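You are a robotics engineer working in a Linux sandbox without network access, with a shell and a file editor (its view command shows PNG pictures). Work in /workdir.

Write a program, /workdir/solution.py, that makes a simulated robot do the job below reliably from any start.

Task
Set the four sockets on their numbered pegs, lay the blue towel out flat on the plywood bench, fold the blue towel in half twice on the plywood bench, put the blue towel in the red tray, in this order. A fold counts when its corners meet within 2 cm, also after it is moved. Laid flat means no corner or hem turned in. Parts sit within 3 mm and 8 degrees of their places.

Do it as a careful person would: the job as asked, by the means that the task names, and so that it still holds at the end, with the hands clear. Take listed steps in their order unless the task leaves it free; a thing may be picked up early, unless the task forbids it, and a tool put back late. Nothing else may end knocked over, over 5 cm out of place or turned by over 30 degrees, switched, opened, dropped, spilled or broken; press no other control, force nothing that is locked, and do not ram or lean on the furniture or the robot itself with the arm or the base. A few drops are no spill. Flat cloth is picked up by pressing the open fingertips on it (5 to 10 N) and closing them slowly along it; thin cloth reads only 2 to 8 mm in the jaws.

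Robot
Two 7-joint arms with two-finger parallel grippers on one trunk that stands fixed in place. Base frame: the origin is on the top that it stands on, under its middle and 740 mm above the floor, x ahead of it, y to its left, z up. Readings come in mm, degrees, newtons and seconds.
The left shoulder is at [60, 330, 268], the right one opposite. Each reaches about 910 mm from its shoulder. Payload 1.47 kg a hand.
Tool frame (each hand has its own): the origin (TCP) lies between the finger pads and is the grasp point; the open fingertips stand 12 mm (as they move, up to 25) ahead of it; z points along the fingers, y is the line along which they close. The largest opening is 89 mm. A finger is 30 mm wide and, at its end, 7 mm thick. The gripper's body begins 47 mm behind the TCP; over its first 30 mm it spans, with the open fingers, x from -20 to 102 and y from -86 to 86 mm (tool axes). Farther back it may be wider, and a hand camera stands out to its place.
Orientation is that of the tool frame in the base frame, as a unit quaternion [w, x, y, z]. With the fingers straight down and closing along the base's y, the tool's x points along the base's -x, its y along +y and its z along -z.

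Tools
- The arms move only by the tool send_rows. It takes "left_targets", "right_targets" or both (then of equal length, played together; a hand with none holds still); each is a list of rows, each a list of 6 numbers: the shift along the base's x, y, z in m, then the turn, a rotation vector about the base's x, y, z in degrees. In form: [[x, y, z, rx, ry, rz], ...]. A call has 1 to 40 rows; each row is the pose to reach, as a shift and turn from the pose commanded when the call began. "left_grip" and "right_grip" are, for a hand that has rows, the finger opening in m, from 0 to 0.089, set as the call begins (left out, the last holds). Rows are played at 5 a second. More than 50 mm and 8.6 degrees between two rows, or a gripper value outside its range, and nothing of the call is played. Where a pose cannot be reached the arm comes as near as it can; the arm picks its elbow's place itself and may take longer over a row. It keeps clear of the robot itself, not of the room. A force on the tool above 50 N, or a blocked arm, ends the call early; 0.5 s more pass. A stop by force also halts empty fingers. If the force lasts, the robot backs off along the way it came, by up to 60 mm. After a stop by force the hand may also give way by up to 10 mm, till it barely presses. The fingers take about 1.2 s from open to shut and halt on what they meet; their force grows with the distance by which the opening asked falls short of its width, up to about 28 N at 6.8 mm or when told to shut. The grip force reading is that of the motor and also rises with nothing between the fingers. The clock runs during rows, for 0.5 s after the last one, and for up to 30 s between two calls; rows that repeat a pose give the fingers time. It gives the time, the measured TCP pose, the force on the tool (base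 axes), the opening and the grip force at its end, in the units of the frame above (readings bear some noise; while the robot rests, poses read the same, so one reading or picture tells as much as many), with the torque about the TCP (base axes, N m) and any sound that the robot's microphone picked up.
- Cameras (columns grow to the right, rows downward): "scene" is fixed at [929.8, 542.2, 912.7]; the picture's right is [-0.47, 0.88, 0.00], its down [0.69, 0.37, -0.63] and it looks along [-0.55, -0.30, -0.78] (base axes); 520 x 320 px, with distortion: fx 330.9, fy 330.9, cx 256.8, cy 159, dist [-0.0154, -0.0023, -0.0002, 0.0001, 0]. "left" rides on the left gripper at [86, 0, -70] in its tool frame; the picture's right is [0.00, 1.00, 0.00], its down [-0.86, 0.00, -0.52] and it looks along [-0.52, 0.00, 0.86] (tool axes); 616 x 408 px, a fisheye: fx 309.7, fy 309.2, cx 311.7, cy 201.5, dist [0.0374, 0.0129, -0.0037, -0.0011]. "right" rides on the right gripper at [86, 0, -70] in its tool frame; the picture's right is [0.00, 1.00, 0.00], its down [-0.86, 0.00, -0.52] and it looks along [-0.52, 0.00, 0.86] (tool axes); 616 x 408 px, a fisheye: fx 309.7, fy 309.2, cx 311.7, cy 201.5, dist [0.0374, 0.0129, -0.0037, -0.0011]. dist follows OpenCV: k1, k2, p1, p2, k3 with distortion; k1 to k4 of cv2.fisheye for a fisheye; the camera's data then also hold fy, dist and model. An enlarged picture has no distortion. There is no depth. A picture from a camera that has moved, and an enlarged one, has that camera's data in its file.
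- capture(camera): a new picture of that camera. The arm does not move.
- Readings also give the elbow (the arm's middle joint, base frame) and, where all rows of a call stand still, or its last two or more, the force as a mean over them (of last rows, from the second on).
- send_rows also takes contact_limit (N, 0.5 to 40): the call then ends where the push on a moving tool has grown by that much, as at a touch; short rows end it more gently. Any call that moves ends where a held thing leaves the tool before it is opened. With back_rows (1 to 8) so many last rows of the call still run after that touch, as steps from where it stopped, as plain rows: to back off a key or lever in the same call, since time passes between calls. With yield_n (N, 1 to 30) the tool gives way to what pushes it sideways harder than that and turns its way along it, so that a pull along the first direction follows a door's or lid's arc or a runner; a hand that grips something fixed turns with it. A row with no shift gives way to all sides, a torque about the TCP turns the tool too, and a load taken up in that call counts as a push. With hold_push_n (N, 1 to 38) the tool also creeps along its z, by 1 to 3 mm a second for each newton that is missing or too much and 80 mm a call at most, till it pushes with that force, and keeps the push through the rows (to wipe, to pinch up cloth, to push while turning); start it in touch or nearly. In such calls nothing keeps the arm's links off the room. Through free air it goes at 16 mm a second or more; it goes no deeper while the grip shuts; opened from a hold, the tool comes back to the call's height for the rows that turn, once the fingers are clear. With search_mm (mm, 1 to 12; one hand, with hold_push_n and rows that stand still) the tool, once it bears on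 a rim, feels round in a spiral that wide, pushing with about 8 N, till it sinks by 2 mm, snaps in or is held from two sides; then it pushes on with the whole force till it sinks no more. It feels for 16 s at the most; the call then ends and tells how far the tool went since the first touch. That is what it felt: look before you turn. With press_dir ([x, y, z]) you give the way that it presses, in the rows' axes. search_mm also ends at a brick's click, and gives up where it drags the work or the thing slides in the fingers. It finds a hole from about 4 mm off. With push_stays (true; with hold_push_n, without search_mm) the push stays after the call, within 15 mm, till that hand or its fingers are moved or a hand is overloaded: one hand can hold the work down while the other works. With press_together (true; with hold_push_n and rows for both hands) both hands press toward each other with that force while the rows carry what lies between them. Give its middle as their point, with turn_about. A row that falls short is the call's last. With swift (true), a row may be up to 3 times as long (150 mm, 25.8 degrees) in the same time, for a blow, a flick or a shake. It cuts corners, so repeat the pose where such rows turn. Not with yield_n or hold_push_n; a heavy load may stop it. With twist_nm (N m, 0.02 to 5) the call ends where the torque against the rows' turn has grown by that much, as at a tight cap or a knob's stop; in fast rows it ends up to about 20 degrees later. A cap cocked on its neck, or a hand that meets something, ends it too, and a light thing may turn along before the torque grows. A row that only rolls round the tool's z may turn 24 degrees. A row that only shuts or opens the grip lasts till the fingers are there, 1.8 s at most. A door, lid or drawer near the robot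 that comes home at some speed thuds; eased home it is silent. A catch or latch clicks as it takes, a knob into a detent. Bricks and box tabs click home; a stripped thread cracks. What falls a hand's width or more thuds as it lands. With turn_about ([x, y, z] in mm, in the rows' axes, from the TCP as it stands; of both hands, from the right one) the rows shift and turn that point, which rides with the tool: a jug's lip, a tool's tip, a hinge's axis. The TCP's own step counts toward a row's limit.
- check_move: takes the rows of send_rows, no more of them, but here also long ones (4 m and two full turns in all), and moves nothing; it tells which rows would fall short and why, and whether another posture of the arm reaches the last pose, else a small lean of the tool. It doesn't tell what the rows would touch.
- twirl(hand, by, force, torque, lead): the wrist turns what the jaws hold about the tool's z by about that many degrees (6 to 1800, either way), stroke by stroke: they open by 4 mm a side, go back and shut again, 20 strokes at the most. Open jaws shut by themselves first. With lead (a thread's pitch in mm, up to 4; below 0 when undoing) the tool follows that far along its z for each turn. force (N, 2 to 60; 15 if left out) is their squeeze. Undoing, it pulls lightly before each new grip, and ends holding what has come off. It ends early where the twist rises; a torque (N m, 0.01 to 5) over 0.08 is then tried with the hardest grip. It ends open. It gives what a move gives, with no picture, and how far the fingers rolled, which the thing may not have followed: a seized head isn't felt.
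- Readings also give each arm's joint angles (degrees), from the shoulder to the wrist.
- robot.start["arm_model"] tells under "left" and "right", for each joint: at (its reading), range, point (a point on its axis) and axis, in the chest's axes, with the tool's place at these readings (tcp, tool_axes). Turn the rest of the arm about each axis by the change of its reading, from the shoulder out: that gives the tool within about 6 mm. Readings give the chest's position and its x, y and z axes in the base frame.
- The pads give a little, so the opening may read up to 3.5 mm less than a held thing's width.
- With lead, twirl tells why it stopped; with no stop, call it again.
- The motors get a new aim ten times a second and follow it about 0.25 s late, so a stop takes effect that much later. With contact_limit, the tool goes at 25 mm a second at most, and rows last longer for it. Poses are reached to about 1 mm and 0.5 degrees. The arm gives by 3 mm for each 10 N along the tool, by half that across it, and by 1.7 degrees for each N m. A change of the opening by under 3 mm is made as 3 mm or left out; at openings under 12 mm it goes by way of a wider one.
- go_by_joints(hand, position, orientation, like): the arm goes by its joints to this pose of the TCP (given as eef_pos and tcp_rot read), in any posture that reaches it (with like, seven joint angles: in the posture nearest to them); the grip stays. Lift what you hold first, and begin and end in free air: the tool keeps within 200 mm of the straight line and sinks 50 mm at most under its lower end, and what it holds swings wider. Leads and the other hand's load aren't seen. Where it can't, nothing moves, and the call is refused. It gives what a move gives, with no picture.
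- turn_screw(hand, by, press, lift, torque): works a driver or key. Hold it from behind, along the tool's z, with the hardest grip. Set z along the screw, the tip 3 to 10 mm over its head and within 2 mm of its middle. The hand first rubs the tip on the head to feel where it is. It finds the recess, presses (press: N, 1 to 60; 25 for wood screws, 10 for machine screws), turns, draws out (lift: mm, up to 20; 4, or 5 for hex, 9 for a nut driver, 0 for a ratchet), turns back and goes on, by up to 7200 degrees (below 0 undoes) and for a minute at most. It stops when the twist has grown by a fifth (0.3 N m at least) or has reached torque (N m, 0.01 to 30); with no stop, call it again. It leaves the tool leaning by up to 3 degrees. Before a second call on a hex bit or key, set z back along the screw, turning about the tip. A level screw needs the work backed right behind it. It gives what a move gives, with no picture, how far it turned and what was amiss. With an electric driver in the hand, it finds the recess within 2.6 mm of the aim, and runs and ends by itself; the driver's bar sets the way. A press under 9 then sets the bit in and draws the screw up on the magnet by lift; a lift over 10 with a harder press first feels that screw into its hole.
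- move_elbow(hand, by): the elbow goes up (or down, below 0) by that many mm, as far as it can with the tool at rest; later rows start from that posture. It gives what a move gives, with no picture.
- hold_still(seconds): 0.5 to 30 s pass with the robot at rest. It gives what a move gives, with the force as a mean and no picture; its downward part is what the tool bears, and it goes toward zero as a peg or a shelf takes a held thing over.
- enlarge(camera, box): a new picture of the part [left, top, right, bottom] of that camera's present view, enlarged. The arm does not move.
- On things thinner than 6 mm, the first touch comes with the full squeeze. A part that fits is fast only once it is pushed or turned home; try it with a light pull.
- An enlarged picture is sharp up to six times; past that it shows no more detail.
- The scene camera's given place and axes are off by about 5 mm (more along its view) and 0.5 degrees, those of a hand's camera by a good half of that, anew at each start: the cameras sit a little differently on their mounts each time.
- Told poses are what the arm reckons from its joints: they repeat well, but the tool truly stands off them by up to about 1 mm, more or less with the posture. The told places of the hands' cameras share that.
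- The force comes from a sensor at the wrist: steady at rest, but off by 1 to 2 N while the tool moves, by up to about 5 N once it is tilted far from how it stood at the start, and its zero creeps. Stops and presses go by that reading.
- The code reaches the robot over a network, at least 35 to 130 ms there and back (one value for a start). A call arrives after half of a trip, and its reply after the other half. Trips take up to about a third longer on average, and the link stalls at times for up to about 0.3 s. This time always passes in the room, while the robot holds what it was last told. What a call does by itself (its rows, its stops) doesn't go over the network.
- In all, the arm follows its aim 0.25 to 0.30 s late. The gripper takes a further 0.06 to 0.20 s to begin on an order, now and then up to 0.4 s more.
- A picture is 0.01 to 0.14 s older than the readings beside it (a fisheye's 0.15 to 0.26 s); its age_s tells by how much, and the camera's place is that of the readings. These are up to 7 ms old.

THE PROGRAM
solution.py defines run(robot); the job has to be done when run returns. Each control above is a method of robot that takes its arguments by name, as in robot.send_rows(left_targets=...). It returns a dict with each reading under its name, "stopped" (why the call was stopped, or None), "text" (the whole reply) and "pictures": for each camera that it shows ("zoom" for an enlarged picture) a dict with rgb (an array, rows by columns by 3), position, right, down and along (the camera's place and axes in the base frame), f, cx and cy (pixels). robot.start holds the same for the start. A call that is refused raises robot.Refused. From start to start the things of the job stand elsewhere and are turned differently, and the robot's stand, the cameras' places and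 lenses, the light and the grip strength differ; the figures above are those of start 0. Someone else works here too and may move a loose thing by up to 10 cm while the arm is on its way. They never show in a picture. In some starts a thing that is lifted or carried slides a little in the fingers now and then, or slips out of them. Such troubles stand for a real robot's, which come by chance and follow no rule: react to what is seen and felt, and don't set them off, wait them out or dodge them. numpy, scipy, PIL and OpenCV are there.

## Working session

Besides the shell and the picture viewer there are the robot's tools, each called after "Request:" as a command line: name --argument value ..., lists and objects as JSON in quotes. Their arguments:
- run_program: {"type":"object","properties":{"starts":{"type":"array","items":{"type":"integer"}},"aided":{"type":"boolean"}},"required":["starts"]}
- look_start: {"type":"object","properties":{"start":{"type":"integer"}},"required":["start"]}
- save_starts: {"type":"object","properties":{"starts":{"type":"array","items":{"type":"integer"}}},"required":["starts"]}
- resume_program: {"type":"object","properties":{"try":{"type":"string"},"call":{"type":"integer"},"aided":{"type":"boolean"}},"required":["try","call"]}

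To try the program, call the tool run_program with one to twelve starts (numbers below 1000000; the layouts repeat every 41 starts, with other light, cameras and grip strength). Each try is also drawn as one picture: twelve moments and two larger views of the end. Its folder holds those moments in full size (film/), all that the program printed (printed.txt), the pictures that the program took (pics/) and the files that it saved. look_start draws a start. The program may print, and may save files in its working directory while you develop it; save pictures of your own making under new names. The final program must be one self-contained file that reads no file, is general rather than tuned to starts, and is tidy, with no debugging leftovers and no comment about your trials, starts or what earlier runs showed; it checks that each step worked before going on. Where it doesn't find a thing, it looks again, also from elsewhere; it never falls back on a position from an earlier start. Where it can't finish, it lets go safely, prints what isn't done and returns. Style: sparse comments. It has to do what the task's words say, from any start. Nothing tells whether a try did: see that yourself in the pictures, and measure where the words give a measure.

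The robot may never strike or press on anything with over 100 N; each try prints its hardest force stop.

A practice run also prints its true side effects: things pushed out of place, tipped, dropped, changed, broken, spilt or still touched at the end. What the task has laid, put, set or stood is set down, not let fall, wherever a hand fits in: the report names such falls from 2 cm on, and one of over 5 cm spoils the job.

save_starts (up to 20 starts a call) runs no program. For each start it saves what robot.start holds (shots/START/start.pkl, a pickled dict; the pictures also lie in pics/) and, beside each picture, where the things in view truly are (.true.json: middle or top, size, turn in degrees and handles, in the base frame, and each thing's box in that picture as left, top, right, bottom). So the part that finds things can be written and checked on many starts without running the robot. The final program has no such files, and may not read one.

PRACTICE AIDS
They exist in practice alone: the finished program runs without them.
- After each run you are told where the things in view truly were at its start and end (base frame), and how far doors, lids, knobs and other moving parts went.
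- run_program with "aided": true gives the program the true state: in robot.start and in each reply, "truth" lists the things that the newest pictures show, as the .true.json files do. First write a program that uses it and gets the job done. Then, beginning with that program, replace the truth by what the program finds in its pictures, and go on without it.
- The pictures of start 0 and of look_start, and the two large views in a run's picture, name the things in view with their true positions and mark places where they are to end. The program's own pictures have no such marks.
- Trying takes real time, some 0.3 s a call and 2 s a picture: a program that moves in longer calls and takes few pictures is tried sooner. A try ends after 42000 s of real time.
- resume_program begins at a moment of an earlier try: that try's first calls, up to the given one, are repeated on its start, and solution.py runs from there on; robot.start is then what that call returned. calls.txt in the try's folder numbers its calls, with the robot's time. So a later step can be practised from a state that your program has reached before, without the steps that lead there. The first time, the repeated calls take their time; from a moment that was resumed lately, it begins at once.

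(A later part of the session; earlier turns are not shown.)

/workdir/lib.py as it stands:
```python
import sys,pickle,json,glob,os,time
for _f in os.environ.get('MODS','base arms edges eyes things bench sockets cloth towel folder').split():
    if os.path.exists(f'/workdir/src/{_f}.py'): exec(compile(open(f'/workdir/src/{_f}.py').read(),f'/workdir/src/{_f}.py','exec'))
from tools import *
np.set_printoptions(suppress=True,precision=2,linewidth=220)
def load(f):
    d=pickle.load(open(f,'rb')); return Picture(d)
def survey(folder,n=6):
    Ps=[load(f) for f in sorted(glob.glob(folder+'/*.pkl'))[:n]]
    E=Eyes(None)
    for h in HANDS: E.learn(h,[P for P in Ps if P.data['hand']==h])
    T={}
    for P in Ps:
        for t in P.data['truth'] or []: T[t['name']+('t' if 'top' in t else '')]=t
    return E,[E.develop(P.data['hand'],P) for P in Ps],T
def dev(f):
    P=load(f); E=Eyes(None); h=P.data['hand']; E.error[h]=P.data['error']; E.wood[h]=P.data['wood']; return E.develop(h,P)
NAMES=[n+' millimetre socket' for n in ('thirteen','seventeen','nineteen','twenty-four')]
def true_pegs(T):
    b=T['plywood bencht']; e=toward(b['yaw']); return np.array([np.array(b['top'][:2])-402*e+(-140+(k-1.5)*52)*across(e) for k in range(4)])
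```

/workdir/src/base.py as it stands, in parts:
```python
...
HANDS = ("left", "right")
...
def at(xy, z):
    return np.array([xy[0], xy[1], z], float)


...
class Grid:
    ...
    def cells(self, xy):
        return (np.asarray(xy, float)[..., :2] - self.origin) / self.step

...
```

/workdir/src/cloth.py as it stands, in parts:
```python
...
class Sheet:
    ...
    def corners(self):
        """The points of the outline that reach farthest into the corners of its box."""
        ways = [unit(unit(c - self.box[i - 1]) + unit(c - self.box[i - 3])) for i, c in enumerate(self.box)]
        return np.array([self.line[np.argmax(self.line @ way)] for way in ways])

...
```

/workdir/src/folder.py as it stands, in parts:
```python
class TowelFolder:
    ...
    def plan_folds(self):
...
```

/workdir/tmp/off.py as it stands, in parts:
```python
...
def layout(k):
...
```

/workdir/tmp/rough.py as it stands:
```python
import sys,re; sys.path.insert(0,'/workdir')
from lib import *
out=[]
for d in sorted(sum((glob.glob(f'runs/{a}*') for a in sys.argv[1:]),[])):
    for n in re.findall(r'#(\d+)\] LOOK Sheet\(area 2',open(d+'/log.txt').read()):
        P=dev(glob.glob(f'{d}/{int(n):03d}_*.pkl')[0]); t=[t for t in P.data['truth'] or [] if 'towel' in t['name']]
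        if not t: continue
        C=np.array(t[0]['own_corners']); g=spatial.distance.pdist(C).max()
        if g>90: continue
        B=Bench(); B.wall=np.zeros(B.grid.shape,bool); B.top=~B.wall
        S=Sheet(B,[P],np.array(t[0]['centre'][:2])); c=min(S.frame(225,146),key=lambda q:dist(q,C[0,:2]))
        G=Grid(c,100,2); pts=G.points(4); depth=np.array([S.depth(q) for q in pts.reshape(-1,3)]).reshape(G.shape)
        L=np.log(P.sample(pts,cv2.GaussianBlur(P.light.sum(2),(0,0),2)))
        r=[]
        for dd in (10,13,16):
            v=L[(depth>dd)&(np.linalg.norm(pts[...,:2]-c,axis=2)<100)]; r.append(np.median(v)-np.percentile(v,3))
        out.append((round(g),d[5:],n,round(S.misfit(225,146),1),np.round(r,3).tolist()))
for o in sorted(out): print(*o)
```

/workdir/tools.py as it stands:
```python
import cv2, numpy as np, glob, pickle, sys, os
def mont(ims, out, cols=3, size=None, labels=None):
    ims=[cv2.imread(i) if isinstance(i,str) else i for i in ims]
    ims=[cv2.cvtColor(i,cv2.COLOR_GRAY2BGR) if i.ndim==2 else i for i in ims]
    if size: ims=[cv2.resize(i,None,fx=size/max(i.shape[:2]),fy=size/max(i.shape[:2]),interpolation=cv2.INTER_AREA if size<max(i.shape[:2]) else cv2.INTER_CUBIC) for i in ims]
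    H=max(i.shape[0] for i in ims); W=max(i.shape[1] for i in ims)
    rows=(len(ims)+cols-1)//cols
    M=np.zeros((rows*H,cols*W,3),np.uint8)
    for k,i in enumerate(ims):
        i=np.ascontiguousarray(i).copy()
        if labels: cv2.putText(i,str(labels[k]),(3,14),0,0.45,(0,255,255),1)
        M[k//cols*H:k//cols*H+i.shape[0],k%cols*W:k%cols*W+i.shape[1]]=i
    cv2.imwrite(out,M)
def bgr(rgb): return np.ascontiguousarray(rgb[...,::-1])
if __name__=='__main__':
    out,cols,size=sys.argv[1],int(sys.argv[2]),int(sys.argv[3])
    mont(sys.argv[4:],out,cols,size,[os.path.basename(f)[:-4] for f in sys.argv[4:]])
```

```bash
cd /workdir/tmp; cat > offd.py <<'E'
from off import *
ims=[]
for k in (2,38,3,13):
    F=layout(k); F.plan_folds(); P=F.fold_places[0][1]; B=F.bench; H=F.hands; A=F.arms
    im=np.zeros(B.grid.shape+(3,),np.uint8); im[B.top]=(120,160,200); im[H.clear<0]=(0,0,160); im[B.wall]=(160,80,0)
    im=cv2.resize(im,None,fx=2,fy=2,interpolation=0)
    q=np.array([P.near,P.far,P.far+225*P.n,P.near+225*P.n]); cv2.polylines(im,[(2*B.grid.cells(q)).astype(np.int32)],True,(255,255,255),1)
    for h in HANDS: cv2.circle(im,tuple((2*B.grid.cells(A.shoulder[h][:2])).astype(int).tolist()),int(1400/B.grid.step),(0,255,0),1)
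    print(k,B.corners.round().tolist(),F.tray.middle,F.tray.yaw,[(round(c,1),p.keeper,p.skew,p.edge.round().tolist()) for c,p in F.fold_places[:3]],H.centre,H.spot, B.rail.middle)
    ims.append(np.ascontiguousarray(im[::-1][40:680,100:500]))
cv2.imwrite('m.png',np.hstack(ims))
E
python3 offd.py; cd ..; python3 sum.py 107_start2 107_start38 09*_start2 09*_start38| cut -c1-700
```

```text
2 [[-50.0, 400.0], [-50.0, -900.0], [650.0, -900.0], [650.0, 400.0]] [ 208. -663.] -2.0 [(np.float64(18.1), 'right', -25, [508.0, 400.0]), (np.float64(19.2), 'right', -25, [499.0, 400.0]), (np.float64(19.2), 'right', -20, [517.0, 400.0])] [ 380. -300.] [300. -60.] [160. 152.]
38 [[-50.0, 400.0], [-50.0, -900.0], [650.0, -900.0], [650.0, 400.0]] [ 216. -684.] -24.0 [(np.float64(18.1), 'right', -25, [508.0, 400.0]), (np.float64(19.2), 'right', -25, [499.0, 400.0]), (np.float64(19.2), 'right', -20, [517.0, 400.0])] [ 380. -320.] [300. -60.] [160. 152.]
3 [[106.0, -460.0], [1025.0, 459.0], [530.0, 954.0], [-389.0, 35.0]] [616. 393.] 116.0 [(np.float64(6.5), 'left', 20, [569.0, 3.0]), (np.float64(6.5), 'left', 20, [562.0, -4.0]), (np.float64(6.5), 'left', 20, [556.0, -10.0])] [340. 120.] [300.  20.] [ 132.7 -136.3]
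13 [[500.0, -550.0], [500.0, 750.0], [-200.0, 750.0], [-200.0, -550.0]] [254. 539.] 168.0 [(np.float64(10.6), 'left', 25, [500.0, 28.0]), (np.float64(10.7), 'left', 25, [500.0, 19.0]), (np.float64(10.7), 'right', -25, [500.0, -32.0])] [300. 200.] [280.   0.] [ 290. -302.]
090_start2 S@346 #45:26% GM !there is no room for T! GM unpinch #60:97%/f1.4 flatten !end late! END 623.2
090_start21 S@127 #26:25% GM M M M !there is no room for T! GM !there is no room for T! GM !there is no room for T! !end late! END 687.5
090_start26 S@127 #29:24% GM unpinch #42:98%/f0.6 fold #45:51%/m7/g[10,19] fold #48:28% GM M unpinch #62:98%/f0.6 fold !end late! END 648.7
090_start38 S@119 #26:26% GM unpinch #39:96%/f1.5 flatten !T is out of reach! #40:96%/f1.4 flatten !T is out of reach! #41:96%/f1.2 flatten #43:97%/f0.7 fold #46:51%/m6/g[10,11] fold !T cannot be lifted there! #49:44%/m23 Gcatch !no two corners were found! Gcatch !no corner was caught! !end late! END 840.4
107_start2 S@132 #29:26% GM unpinch #39:97%/f1.0 flatten #41:98%/f0.5 fold !there is no room for T! Gcatch !no two corners were found! Gcatch !no corner was caught! !end late! END 825.1
107_start21 S@205 #34:25% GM M unpinch #54:95%/f1.7 flatten !a move was cut short: right hand out of reach, a! #56:96%/f0.9 fold #60:25%/m6/g[17,62,23,17] stow #63:24% GM M unpinch !end late! END 955.6
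107_start26 S@109 #27:24% GM !T slipped! GM unpinch #49:63% spread unpinch #52:91%/f4.1 spread unpinch #55:99%/f0.6 fold !a move was cut short: stopped in row 6 (left han! #58:99%/f0.6 fold !T is out of reach! #59:99%/f0.7 fold !T is out of reach! #60:99%/f0.7 fold !T is out of reach! #61:99%/f0.6 fold !T is out of reach! #62:99%/f0.7 fold !T is out of reach! #63:99%/f0.6 fold !T is out of reach! #64:99%/f0.6 fold !T is out of reach! #65:99%/f0.8 fold !T is out of reach! !end T is not laid out and folded! END 670.8
107_start38 S@160 #30:26% GM M !there is no room for T! GM M !there is no room for T! GM M M M M !there is no room for T! !end late! END 937.3
```

View /workdir/tmp/m.png

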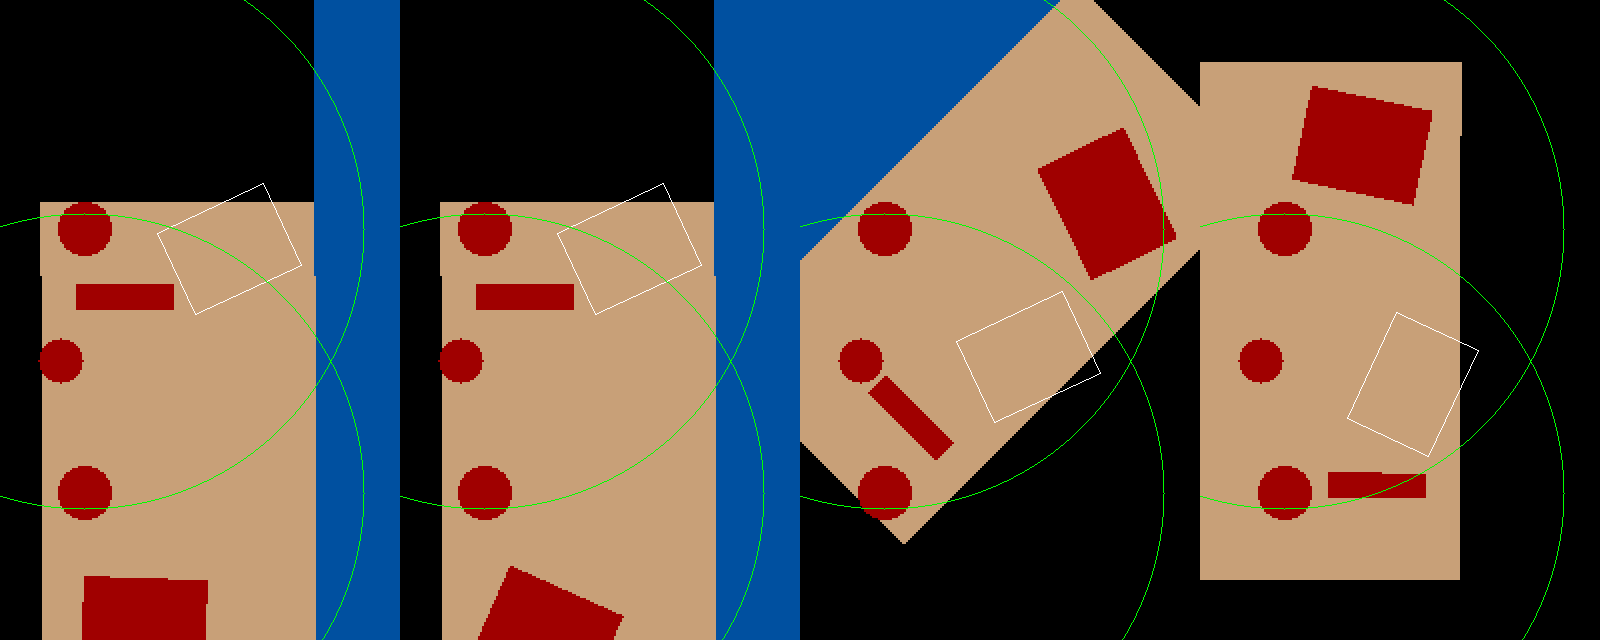

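```bash
cd /workdir; grep -E "STEP fold" -A32 runs/119_start12/log.txt | grep -E "HANG|lay  |pairs|PEEK|: 0\}|: 30\}" | sed -E 's/ q \[.*//' | cut -c1-200; grep -E "lay  " runs/119_start9/log.txt; H=220 K=1 python3 looks.py 3 119_12:54,85 119_9:65; cp tmp/m.png tmp/m1.png; python3 tools.py tmp/m.png 4 400 runs/119_start12/pics/*zoom.png >/dev/null; ls runs/119_start12/pics/*zoom.png | tail -8
```

```text
    {'left': 0, 'right': 0}  l t 449.6 [433.8 234.1  27. ] [38.  1. -0.] F [ 0.4 -0.4  2.4] w 2.0 22.4
    {'left': 0, 'right': 0}  r t 449.6 [238.8  82.   26.4] [38.  0.  0.] F [0.7 1.5 3.3] w 2.3 28.1
   HANG T [[448, 242, 25], [437, 237, 27], [204, 75, 32], [218, 68, 32]] 0.05 258.0 01,23,03,12,02,13: [12, 16, 288, 284, 296, 277]
[467.6 #53 cpu0.5] lay  -> Over(left skew 20 edge [526. -43.] near [557. -74.] far [ 292. -198.])
    {'right': 30}  r t 469.0 [216.3  -2.1  31.1] [25.  0.  0.] F [ 0.7  0.9 -0.9] w 30.4 0.1
   pairs planned [557.  -74.4] [ 292.4 -197.8]
   PEEK T [[544, -62, -33], [532, -61, -37], [283, -200, 1], [291, -198, 3]] 0.49 15.0 01,23,03,12,02,13: [13, 8, 289, 288, 297, 280]
   find_pairs T [[544, -62, -33], [532, -61, -37], [283, -200, 1], [291, -198, 3]] 0.49 15.0 01,23,03,12,02,13: [13, 8, 289, 288, 297, 280]
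    {'left': 30}  l t 476.9 [455.2 110.6  33. ] [25.  0.  0.] F [ 0.6  0.3 -0.5] w 30.1 0.0
    {'left': 0, 'right': 0}  l t 793.6 [462.8 253.6  26.1] [38.  0.  0.] F [1.4 0.3 3.3] w 2.3 28.0
    {'left': 0, 'right': 0}  r t 793.6 [265.1  96.5  26.2] [39.  0.  1.] F [0.4 1.7 3.7] w 2.3 28.0
   HANG T [[483, 260, 35], [487, 249, 33], [254, 83, 32], [242, 99, 30]] 0.05 256.0 01,23,03,12,02,13: [12, 20, 290, 286, 289, 287]
[809.1 #84 cpu0.4] lay  -> Over(left skew 20 edge [526. -43.] near [557. -74.] far [ 292. -198.])
    {'right': 30}  r t 810.8 [218.   -0.3  31.7] [25.  0.  0.] F [ 0.3  0.8 -1.6] w 30.4 0.2
   pairs planned [557.  -74.4] [ 292.4 -197.8]
   PEEK T [[550, -61, -28], [527, -78, -11], [247, -169, 1], [290, -190, 1]] 0.52 21.0 01,23,03,12,02,13: [33, 48, 292, 295, 323, 262]
   find_pairs T [[550, -61, -28], [527, -78, -11], [247, -169, 1], [290, -190, 1]] 0.52 21.0 01,23,03,12,02,13: [33, 48, 292, 295, 323, 262]
   pairs found [558.2 -73.1] [ 292.4 -188.3]
[338.4 #41 cpu0.8] lay  -> Land([340. 160.] 90 n [-1.  0.])
[395.6 #45 cpu1.0] lay  -> Land([280. 280.] 90 n [-1.  0.])
[469.1 #50 cpu1.0] lay  -> Land([340. 160.] 90 n [-1.  0.])
[549.3 #55 cpu0.6] lay  -> Land([280. 260.] 90 n [-1.  0.])
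[588.4 #57 cpu0.6] lay  -> Land([440. 220.] 130 n [0.8 0.6])
[678.3 #64 cpu0.6] lay  -> Over(left skew 20 edge [527. -41.] near [558. -73.] far [ 293. -196.])
runs/119_start12/pics/307_zoom.png
runs/119_start12/pics/343_zoom.png
runs/119_start12/pics/355_zoom.png
runs/119_start12/pics/546_zoom.png
runs/119_start12/pics/580_zoom.png
runs/119_start12/pics/591_zoom.png
runs/119_start12/pics/601_zoom.png
runs/119_start12/pics/609_zoom.png
```

View /workdir/tmp/m1.png

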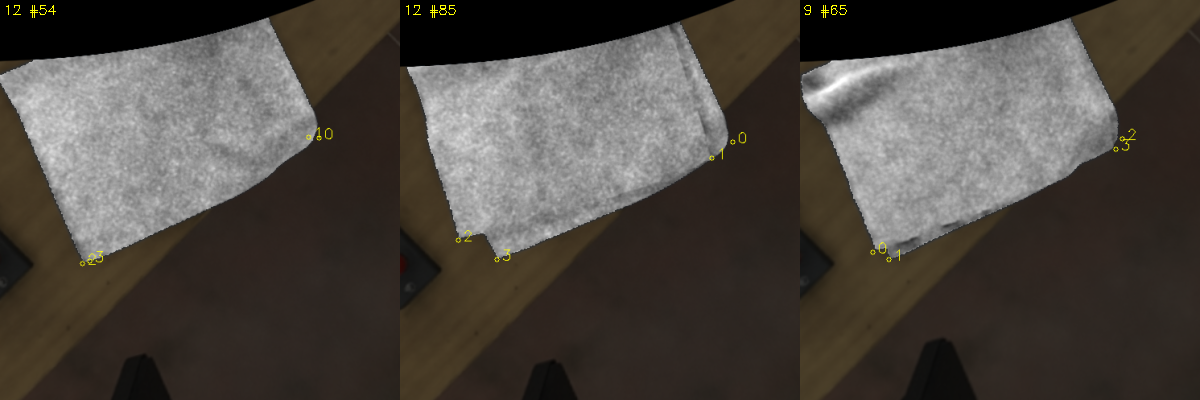

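```bash
cd /workdir; ls runs/119_start9/pics/*zoom.png runs/119_start26/pics/*zoom.png runs/107_start21/pics/*zoom.png | tr '\n' ' '; python3 cn.py "lay  -> Over" 119_9; grep -n "" runs/119_start9/calls.txt | awk -F'[ :]+' '1' | grep -E " (67[0-9]|68[0-9])\." | cut -c1-200; cat cn.py
```

```text
runs/107_start21/pics/020_zoom.png runs/107_start21/pics/025_zoom.png runs/107_start21/pics/035_zoom.png runs/107_start21/pics/042_zoom.png runs/107_start21/pics/047_zoom.png runs/107_start21/pics/059_zoom.png runs/107_start21/pics/066_zoom.png runs/107_start21/pics/071_zoom.png runs/107_start21/pics/085_zoom.png runs/107_start21/pics/099_zoom.png runs/107_start21/pics/108_zoom.png runs/107_start21/pics/122_zoom.png runs/107_start21/pics/132_zoom.png runs/107_start21/pics/139_zoom.png runs/107_start21/pics/143_zoom.png runs/107_start21/pics/147_zoom.png runs/107_start21/pics/165_zoom.png runs/107_start21/pics/174_zoom.png runs/107_start21/pics/180_zoom.png runs/107_start21/pics/349_zoom.png runs/107_start21/pics/357_zoom.png runs/107_start21/pics/418_zoom.png runs/107_start21/pics/429_zoom.png runs/107_start21/pics/445_zoom.png runs/107_start21/pics/639_zoom.png runs/107_start21/pics/647_zoom.png runs/119_start26/pics/022_zoom.png runs/119_start26/pics/027_zoom.png runs/119_start26/pics/037_zoom.png runs/119_start26/pics/044_zoom.png runs/119_start26/pics/049_zoom.png runs/119_start26/pics/059_zoom.png runs/119_start26/pics/066_zoom.png runs/119_start26/pics/071_zoom.png runs/119_start26/pics/081_zoom.png runs/119_start26/pics/088_zoom.png runs/119_start26/pics/093_zoom.png runs/119_start26/pics/103_zoom.png runs/119_start26/pics/110_zoom.png runs/119_start26/pics/228_zoom.png runs/119_start26/pics/271_zoom.png runs/119_start26/pics/327_zoom.png runs/119_start26/pics/339_zoom.png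 runs/119_start26/pics/348_zoom.png runs/119_start26/pics/357_zoom.png runs/119_start26/pics/390_zoom.png runs/119_start26/pics/399_zoom.png runs/119_start9/pics/023_zoom.png runs/119_start9/pics/030_zoom.png runs/119_start9/pics/040_zoom.png runs/119_start9/pics/047_zoom.png runs/119_start9/pics/055_zoom.png runs/119_start9/pics/066_zoom.png runs/119_start9/pics/073_zoom.png runs/119_start9/pics/078_zoom.png runs/119_start9/pics/088_zoom.png runs/119_start9/pics/095_zoom.png runs/119_start9/pics/099_zoom.png runs/119_start9/pics/109_zoom.png runs/119_start9/pics/116_zoom.png runs/119_start9/pics/407_zoom.png runs/119_start9/pics/471_zoom.png runs/119_start9/pics/483_zoom.png runs/119_start9/pics/492_zoom.png runs/119_start9/pics/501_zoom.png runs/119_start9/pics/534_zoom.png runs/119_start9/pics/538_zoom.png 119_9 [('lay  -> Over(lef', 426, 678.3)]
424:424 672.2 s send_rows
425:425 673.3 s hold_still
426:426 678.3 s send_rows
427:427 679.7 s send_rows
428:428 681.1 s send_rows
429:429 681.2 s check_move
430:430 684.8 s send_rows
431:431 685.9 s hold_still
432:432 685.9 s capture
433:433 686.5 s enlarge
434:434 686.6 s check_move
import sys,re
# cn.py run pattern : call numbers at log lines matching pattern
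for a in sys.argv[2:]:
    d='runs/'+a.replace('_','_start'); C=[l.split() for l in open(d+'/calls.txt')]
    out=[]
    for l in open(d+'/log.txt'):
        if re.search(sys.argv[1],l) and l.startswith('['):
            t=float(l[1:].split()[0]); out.append((l.split('] ')[1].strip()[:16], max(int(c[0]) for c in C if float(c[1])<=t+0.01), t))
    print(a,out[:6])
```

```bash
cd /workdir; python3 tools.py tmp/m.png 3 500 runs/119_start9/pics/{471,483}_zoom.png runs/119_start26/pics/339_zoom.png runs/119_start12/pics/{580,591}_zoom.png runs/107_start21/pics/429_zoom.png; grep -E "lay  -> Over" -A2 runs/{107_start21,107_start13,119*}/log.txt | grep ": 30" | sed -E 's/ q \[.*//'| cut -c1-170
```

```text
runs/107_start21/log.txt-    {'right': 30}  r t 572.7 [204.3 -16.9  31.7] [45.  0.  0.] F [-0.1 -0.6  0.2] w 29.7 0.1
runs/107_start13/log.txt-    {'left': 30}  l t 491.2 [208.4  46.1  31.4] [-45.   0.  -0.] F [ 0.1  0.4 -0.1] w 30.4 0.1
runs/119_start0/log.txt-    {'right': 30}  r t 409.9 [217.8  -1.9  32.2] [24.  0.  0.] F [-0.6 -0.1 -1.3] w 29.7 0.1
runs/119_start1/log.txt-    {'right': 30}  r t 358.3 [219.1  -0.8  31.8] [25.  0.  0.] F [0.6 0.7 0.1] w 29.6 0.0
runs/119_start12/log.txt-    {'right': 30}  r t 469.0 [216.3  -2.1  31.1] [25.  0.  0.] F [ 0.7  0.9 -0.9] w 30.4 0.1
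runs/119_start12/log.txt-    {'right': 30}  r t 810.8 [218.   -0.3  31.7] [25.  0.  0.] F [ 0.3  0.8 -1.6] w 30.4 0.2
runs/119_start13/log.txt-    {'right': 30}  r t 622.1 [ 239.5 -126.1   31.6] [65.  0.  0.] F [-0.6  0.1  0.1] w 30.4 0.0
runs/119_start17/log.txt-    {'right': 30}  r t 471.6 [ 240.5 -126.3   31.9] [65.  0.  0.] F [ 0.2 -0.3  0. ] w 30.5 0.1
runs/119_start20/log.txt-    {'right': 30}  r t 366.6 [214.5  -2.3  31.9] [25.  0.  0.] F [0.  0.2 0. ] w 30.3 0.0
runs/119_start21/log.txt-    {'right': 30}  r t 612.7 [ 239.6 -123.5   31.9] [65.  0.  0.] F [ 0.  -0.7  0.4] w 29.7 0.0
runs/119_start26/log.txt-    {'right': 30}  r t 415.5 [217.7  -2.4  32.7] [26.  0.  0.] F [ 0.4 -0.5  0.5] w 29.7 0.1
runs/119_start3/log.txt-    {'right': 30}  r t 595.6 [216.9  -1.6  31.4] [25.  0.  0.] F [-0.1 -0.8  0.1] w 30.3 0.0
runs/119_start6/log.txt-    {'left': 30}  l t 470.8 [239.6 120.5  31.7] [-65.   0.   0.] F [ 0.  -0.1 -0.1] w 30.4 0.0
runs/119_start9/log.txt-    {'right': 30}  r t 679.7 [219.8   0.8  31.4] [24.  0.  0.] F [-0.3  0.7 -0.2] w 30.4 0.2
```

View /workdir/tmp/m.png

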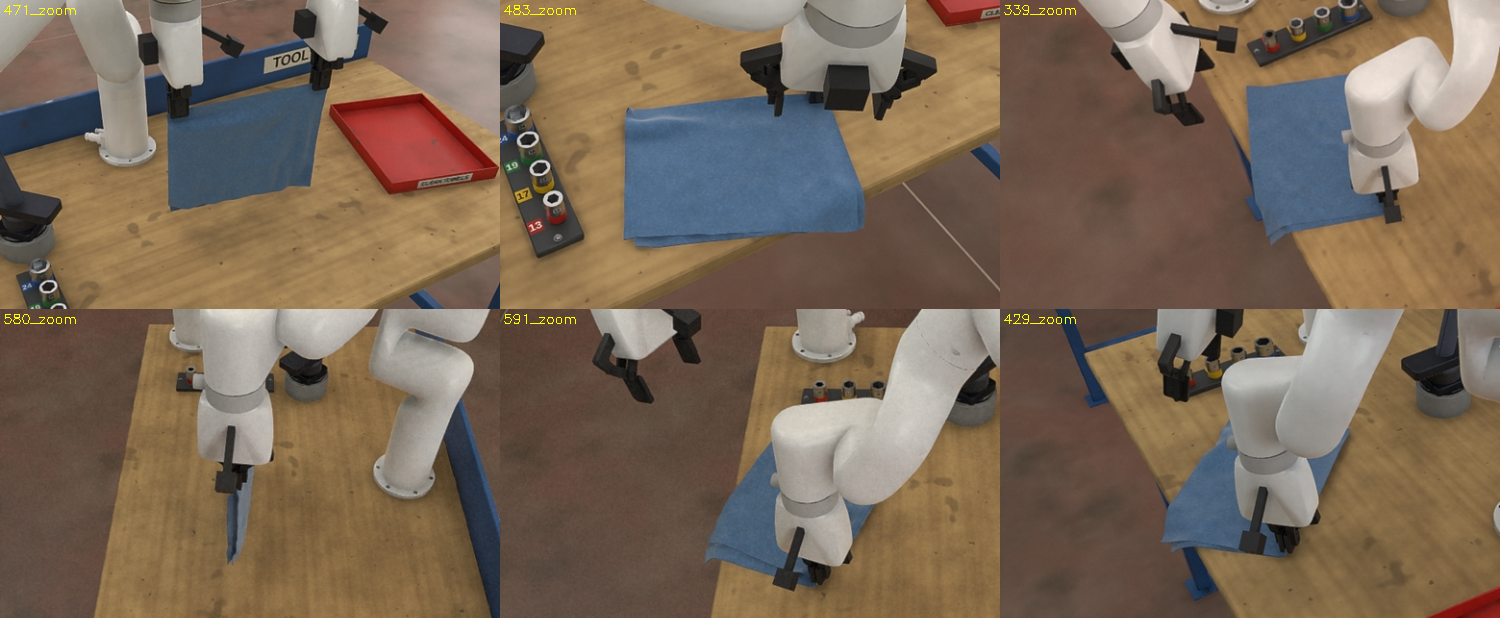

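```bash
cd /workdir; python3 - <<'E'
import re
s=open('tmp/rough.py').read()
a=s.index("        for dd in"); b=s.index("        out.append")
s=s[:a]+'''        m=(depth>10)&(np.linalg.norm(pts[...,:2]-c,axis=2)<100); v=L[m].astype(float); X=pts[m]-at(c,0)
        if not np.isfinite(v).all(): continue
        for M in (X[:,2:],X,np.c_[X,X[:,:2]**2,X[:,0]*X[:,1]]):
            e=v-M@np.linalg.lstsq(M,v,rcond=None)[0]; r+=[-np.percentile(e,3),-np.percentile(e,1)]
'''+s[b:]
s=s.replace("np.round(r,3).tolist()","(1000*np.array(r)).astype(int).tolist()")
open('tmp/rough.py','w').write(s)
E
python3 tmp/rough.py 11 12 2>/dev/null
```

```text
9 119_start21 70 4.3 [43, 52, 29, 36, 26, 30]
12 119_start20 45 7.1 [41, 51, 31, 39, 32, 42]
13 119_start6 57 5.9 [67, 85, 51, 67, 44, 56]
14 119_start17 58 8.5 [37, 43, 32, 42, 33, 44]
15 117_start3 7 4.5 [38, 56, 29, 43, 26, 32]
15 119_start17 54 4.2 [51, 65, 30, 39, 26, 29]
15 119_start20 41 3.8 [30, 36, 29, 34, 24, 29]
15 119_start6 53 5.6 [30, 37, 25, 33, 25, 32]
16 119_start0 44 5.2 [34, 40, 32, 36, 29, 34]
17 117_start3 11 38.4 [87, 122, 72, 101, 77, 108]
17 118_start3 1 7.3 [34, 40, 29, 38, 24, 30]
17 119_start3 64 6.4 [43, 49, 41, 49, 39, 47]
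18 119_start26 49 6.6 [31, 43, 30, 41, 30, 37]
18 119_start3 60 5.5 [58, 97, 41, 82, 35, 63]
19 111_start3 7 4.4 [38, 56, 33, 51, 27, 36]
19 113_start3 2 3.9 [46, 66, 35, 54, 25, 39]
19 114_start3 2 4.4 [40, 58, 33, 51, 28, 41]
19 115_start3 2 5.0 [40, 63, 30, 52, 26, 42]
19 119_start13 56 4.9 [38, 45, 38, 46, 25, 32]
21 119_start0 48 207.9 [56, 67, 33, 36, 27, 29]
21 119_start13 60 17.7 [109, 130, 83, 103, 61, 77]
22 114_start3 6 14.5 [69, 97, 49, 77, 37, 60]
23 113_start3 6 20.4 [45, 56, 39, 64, 28, 33]
23 116_start3 7 5.1 [87, 141, 65, 116, 54, 94]
24 119_start21 74 7.4 [110, 126, 99, 111, 75, 83]
25 116_start3 11 9.4 [63, 77, 58, 65, 56, 63]
26 115_start3 6 15.9 [82, 100, 50, 68, 47, 63]
38 119_start9 66 11.8 [97, 119, 75, 95, 46, 63]
39 119_start26 53 7.3 [123, 187, 107, 162, 95, 141]
```

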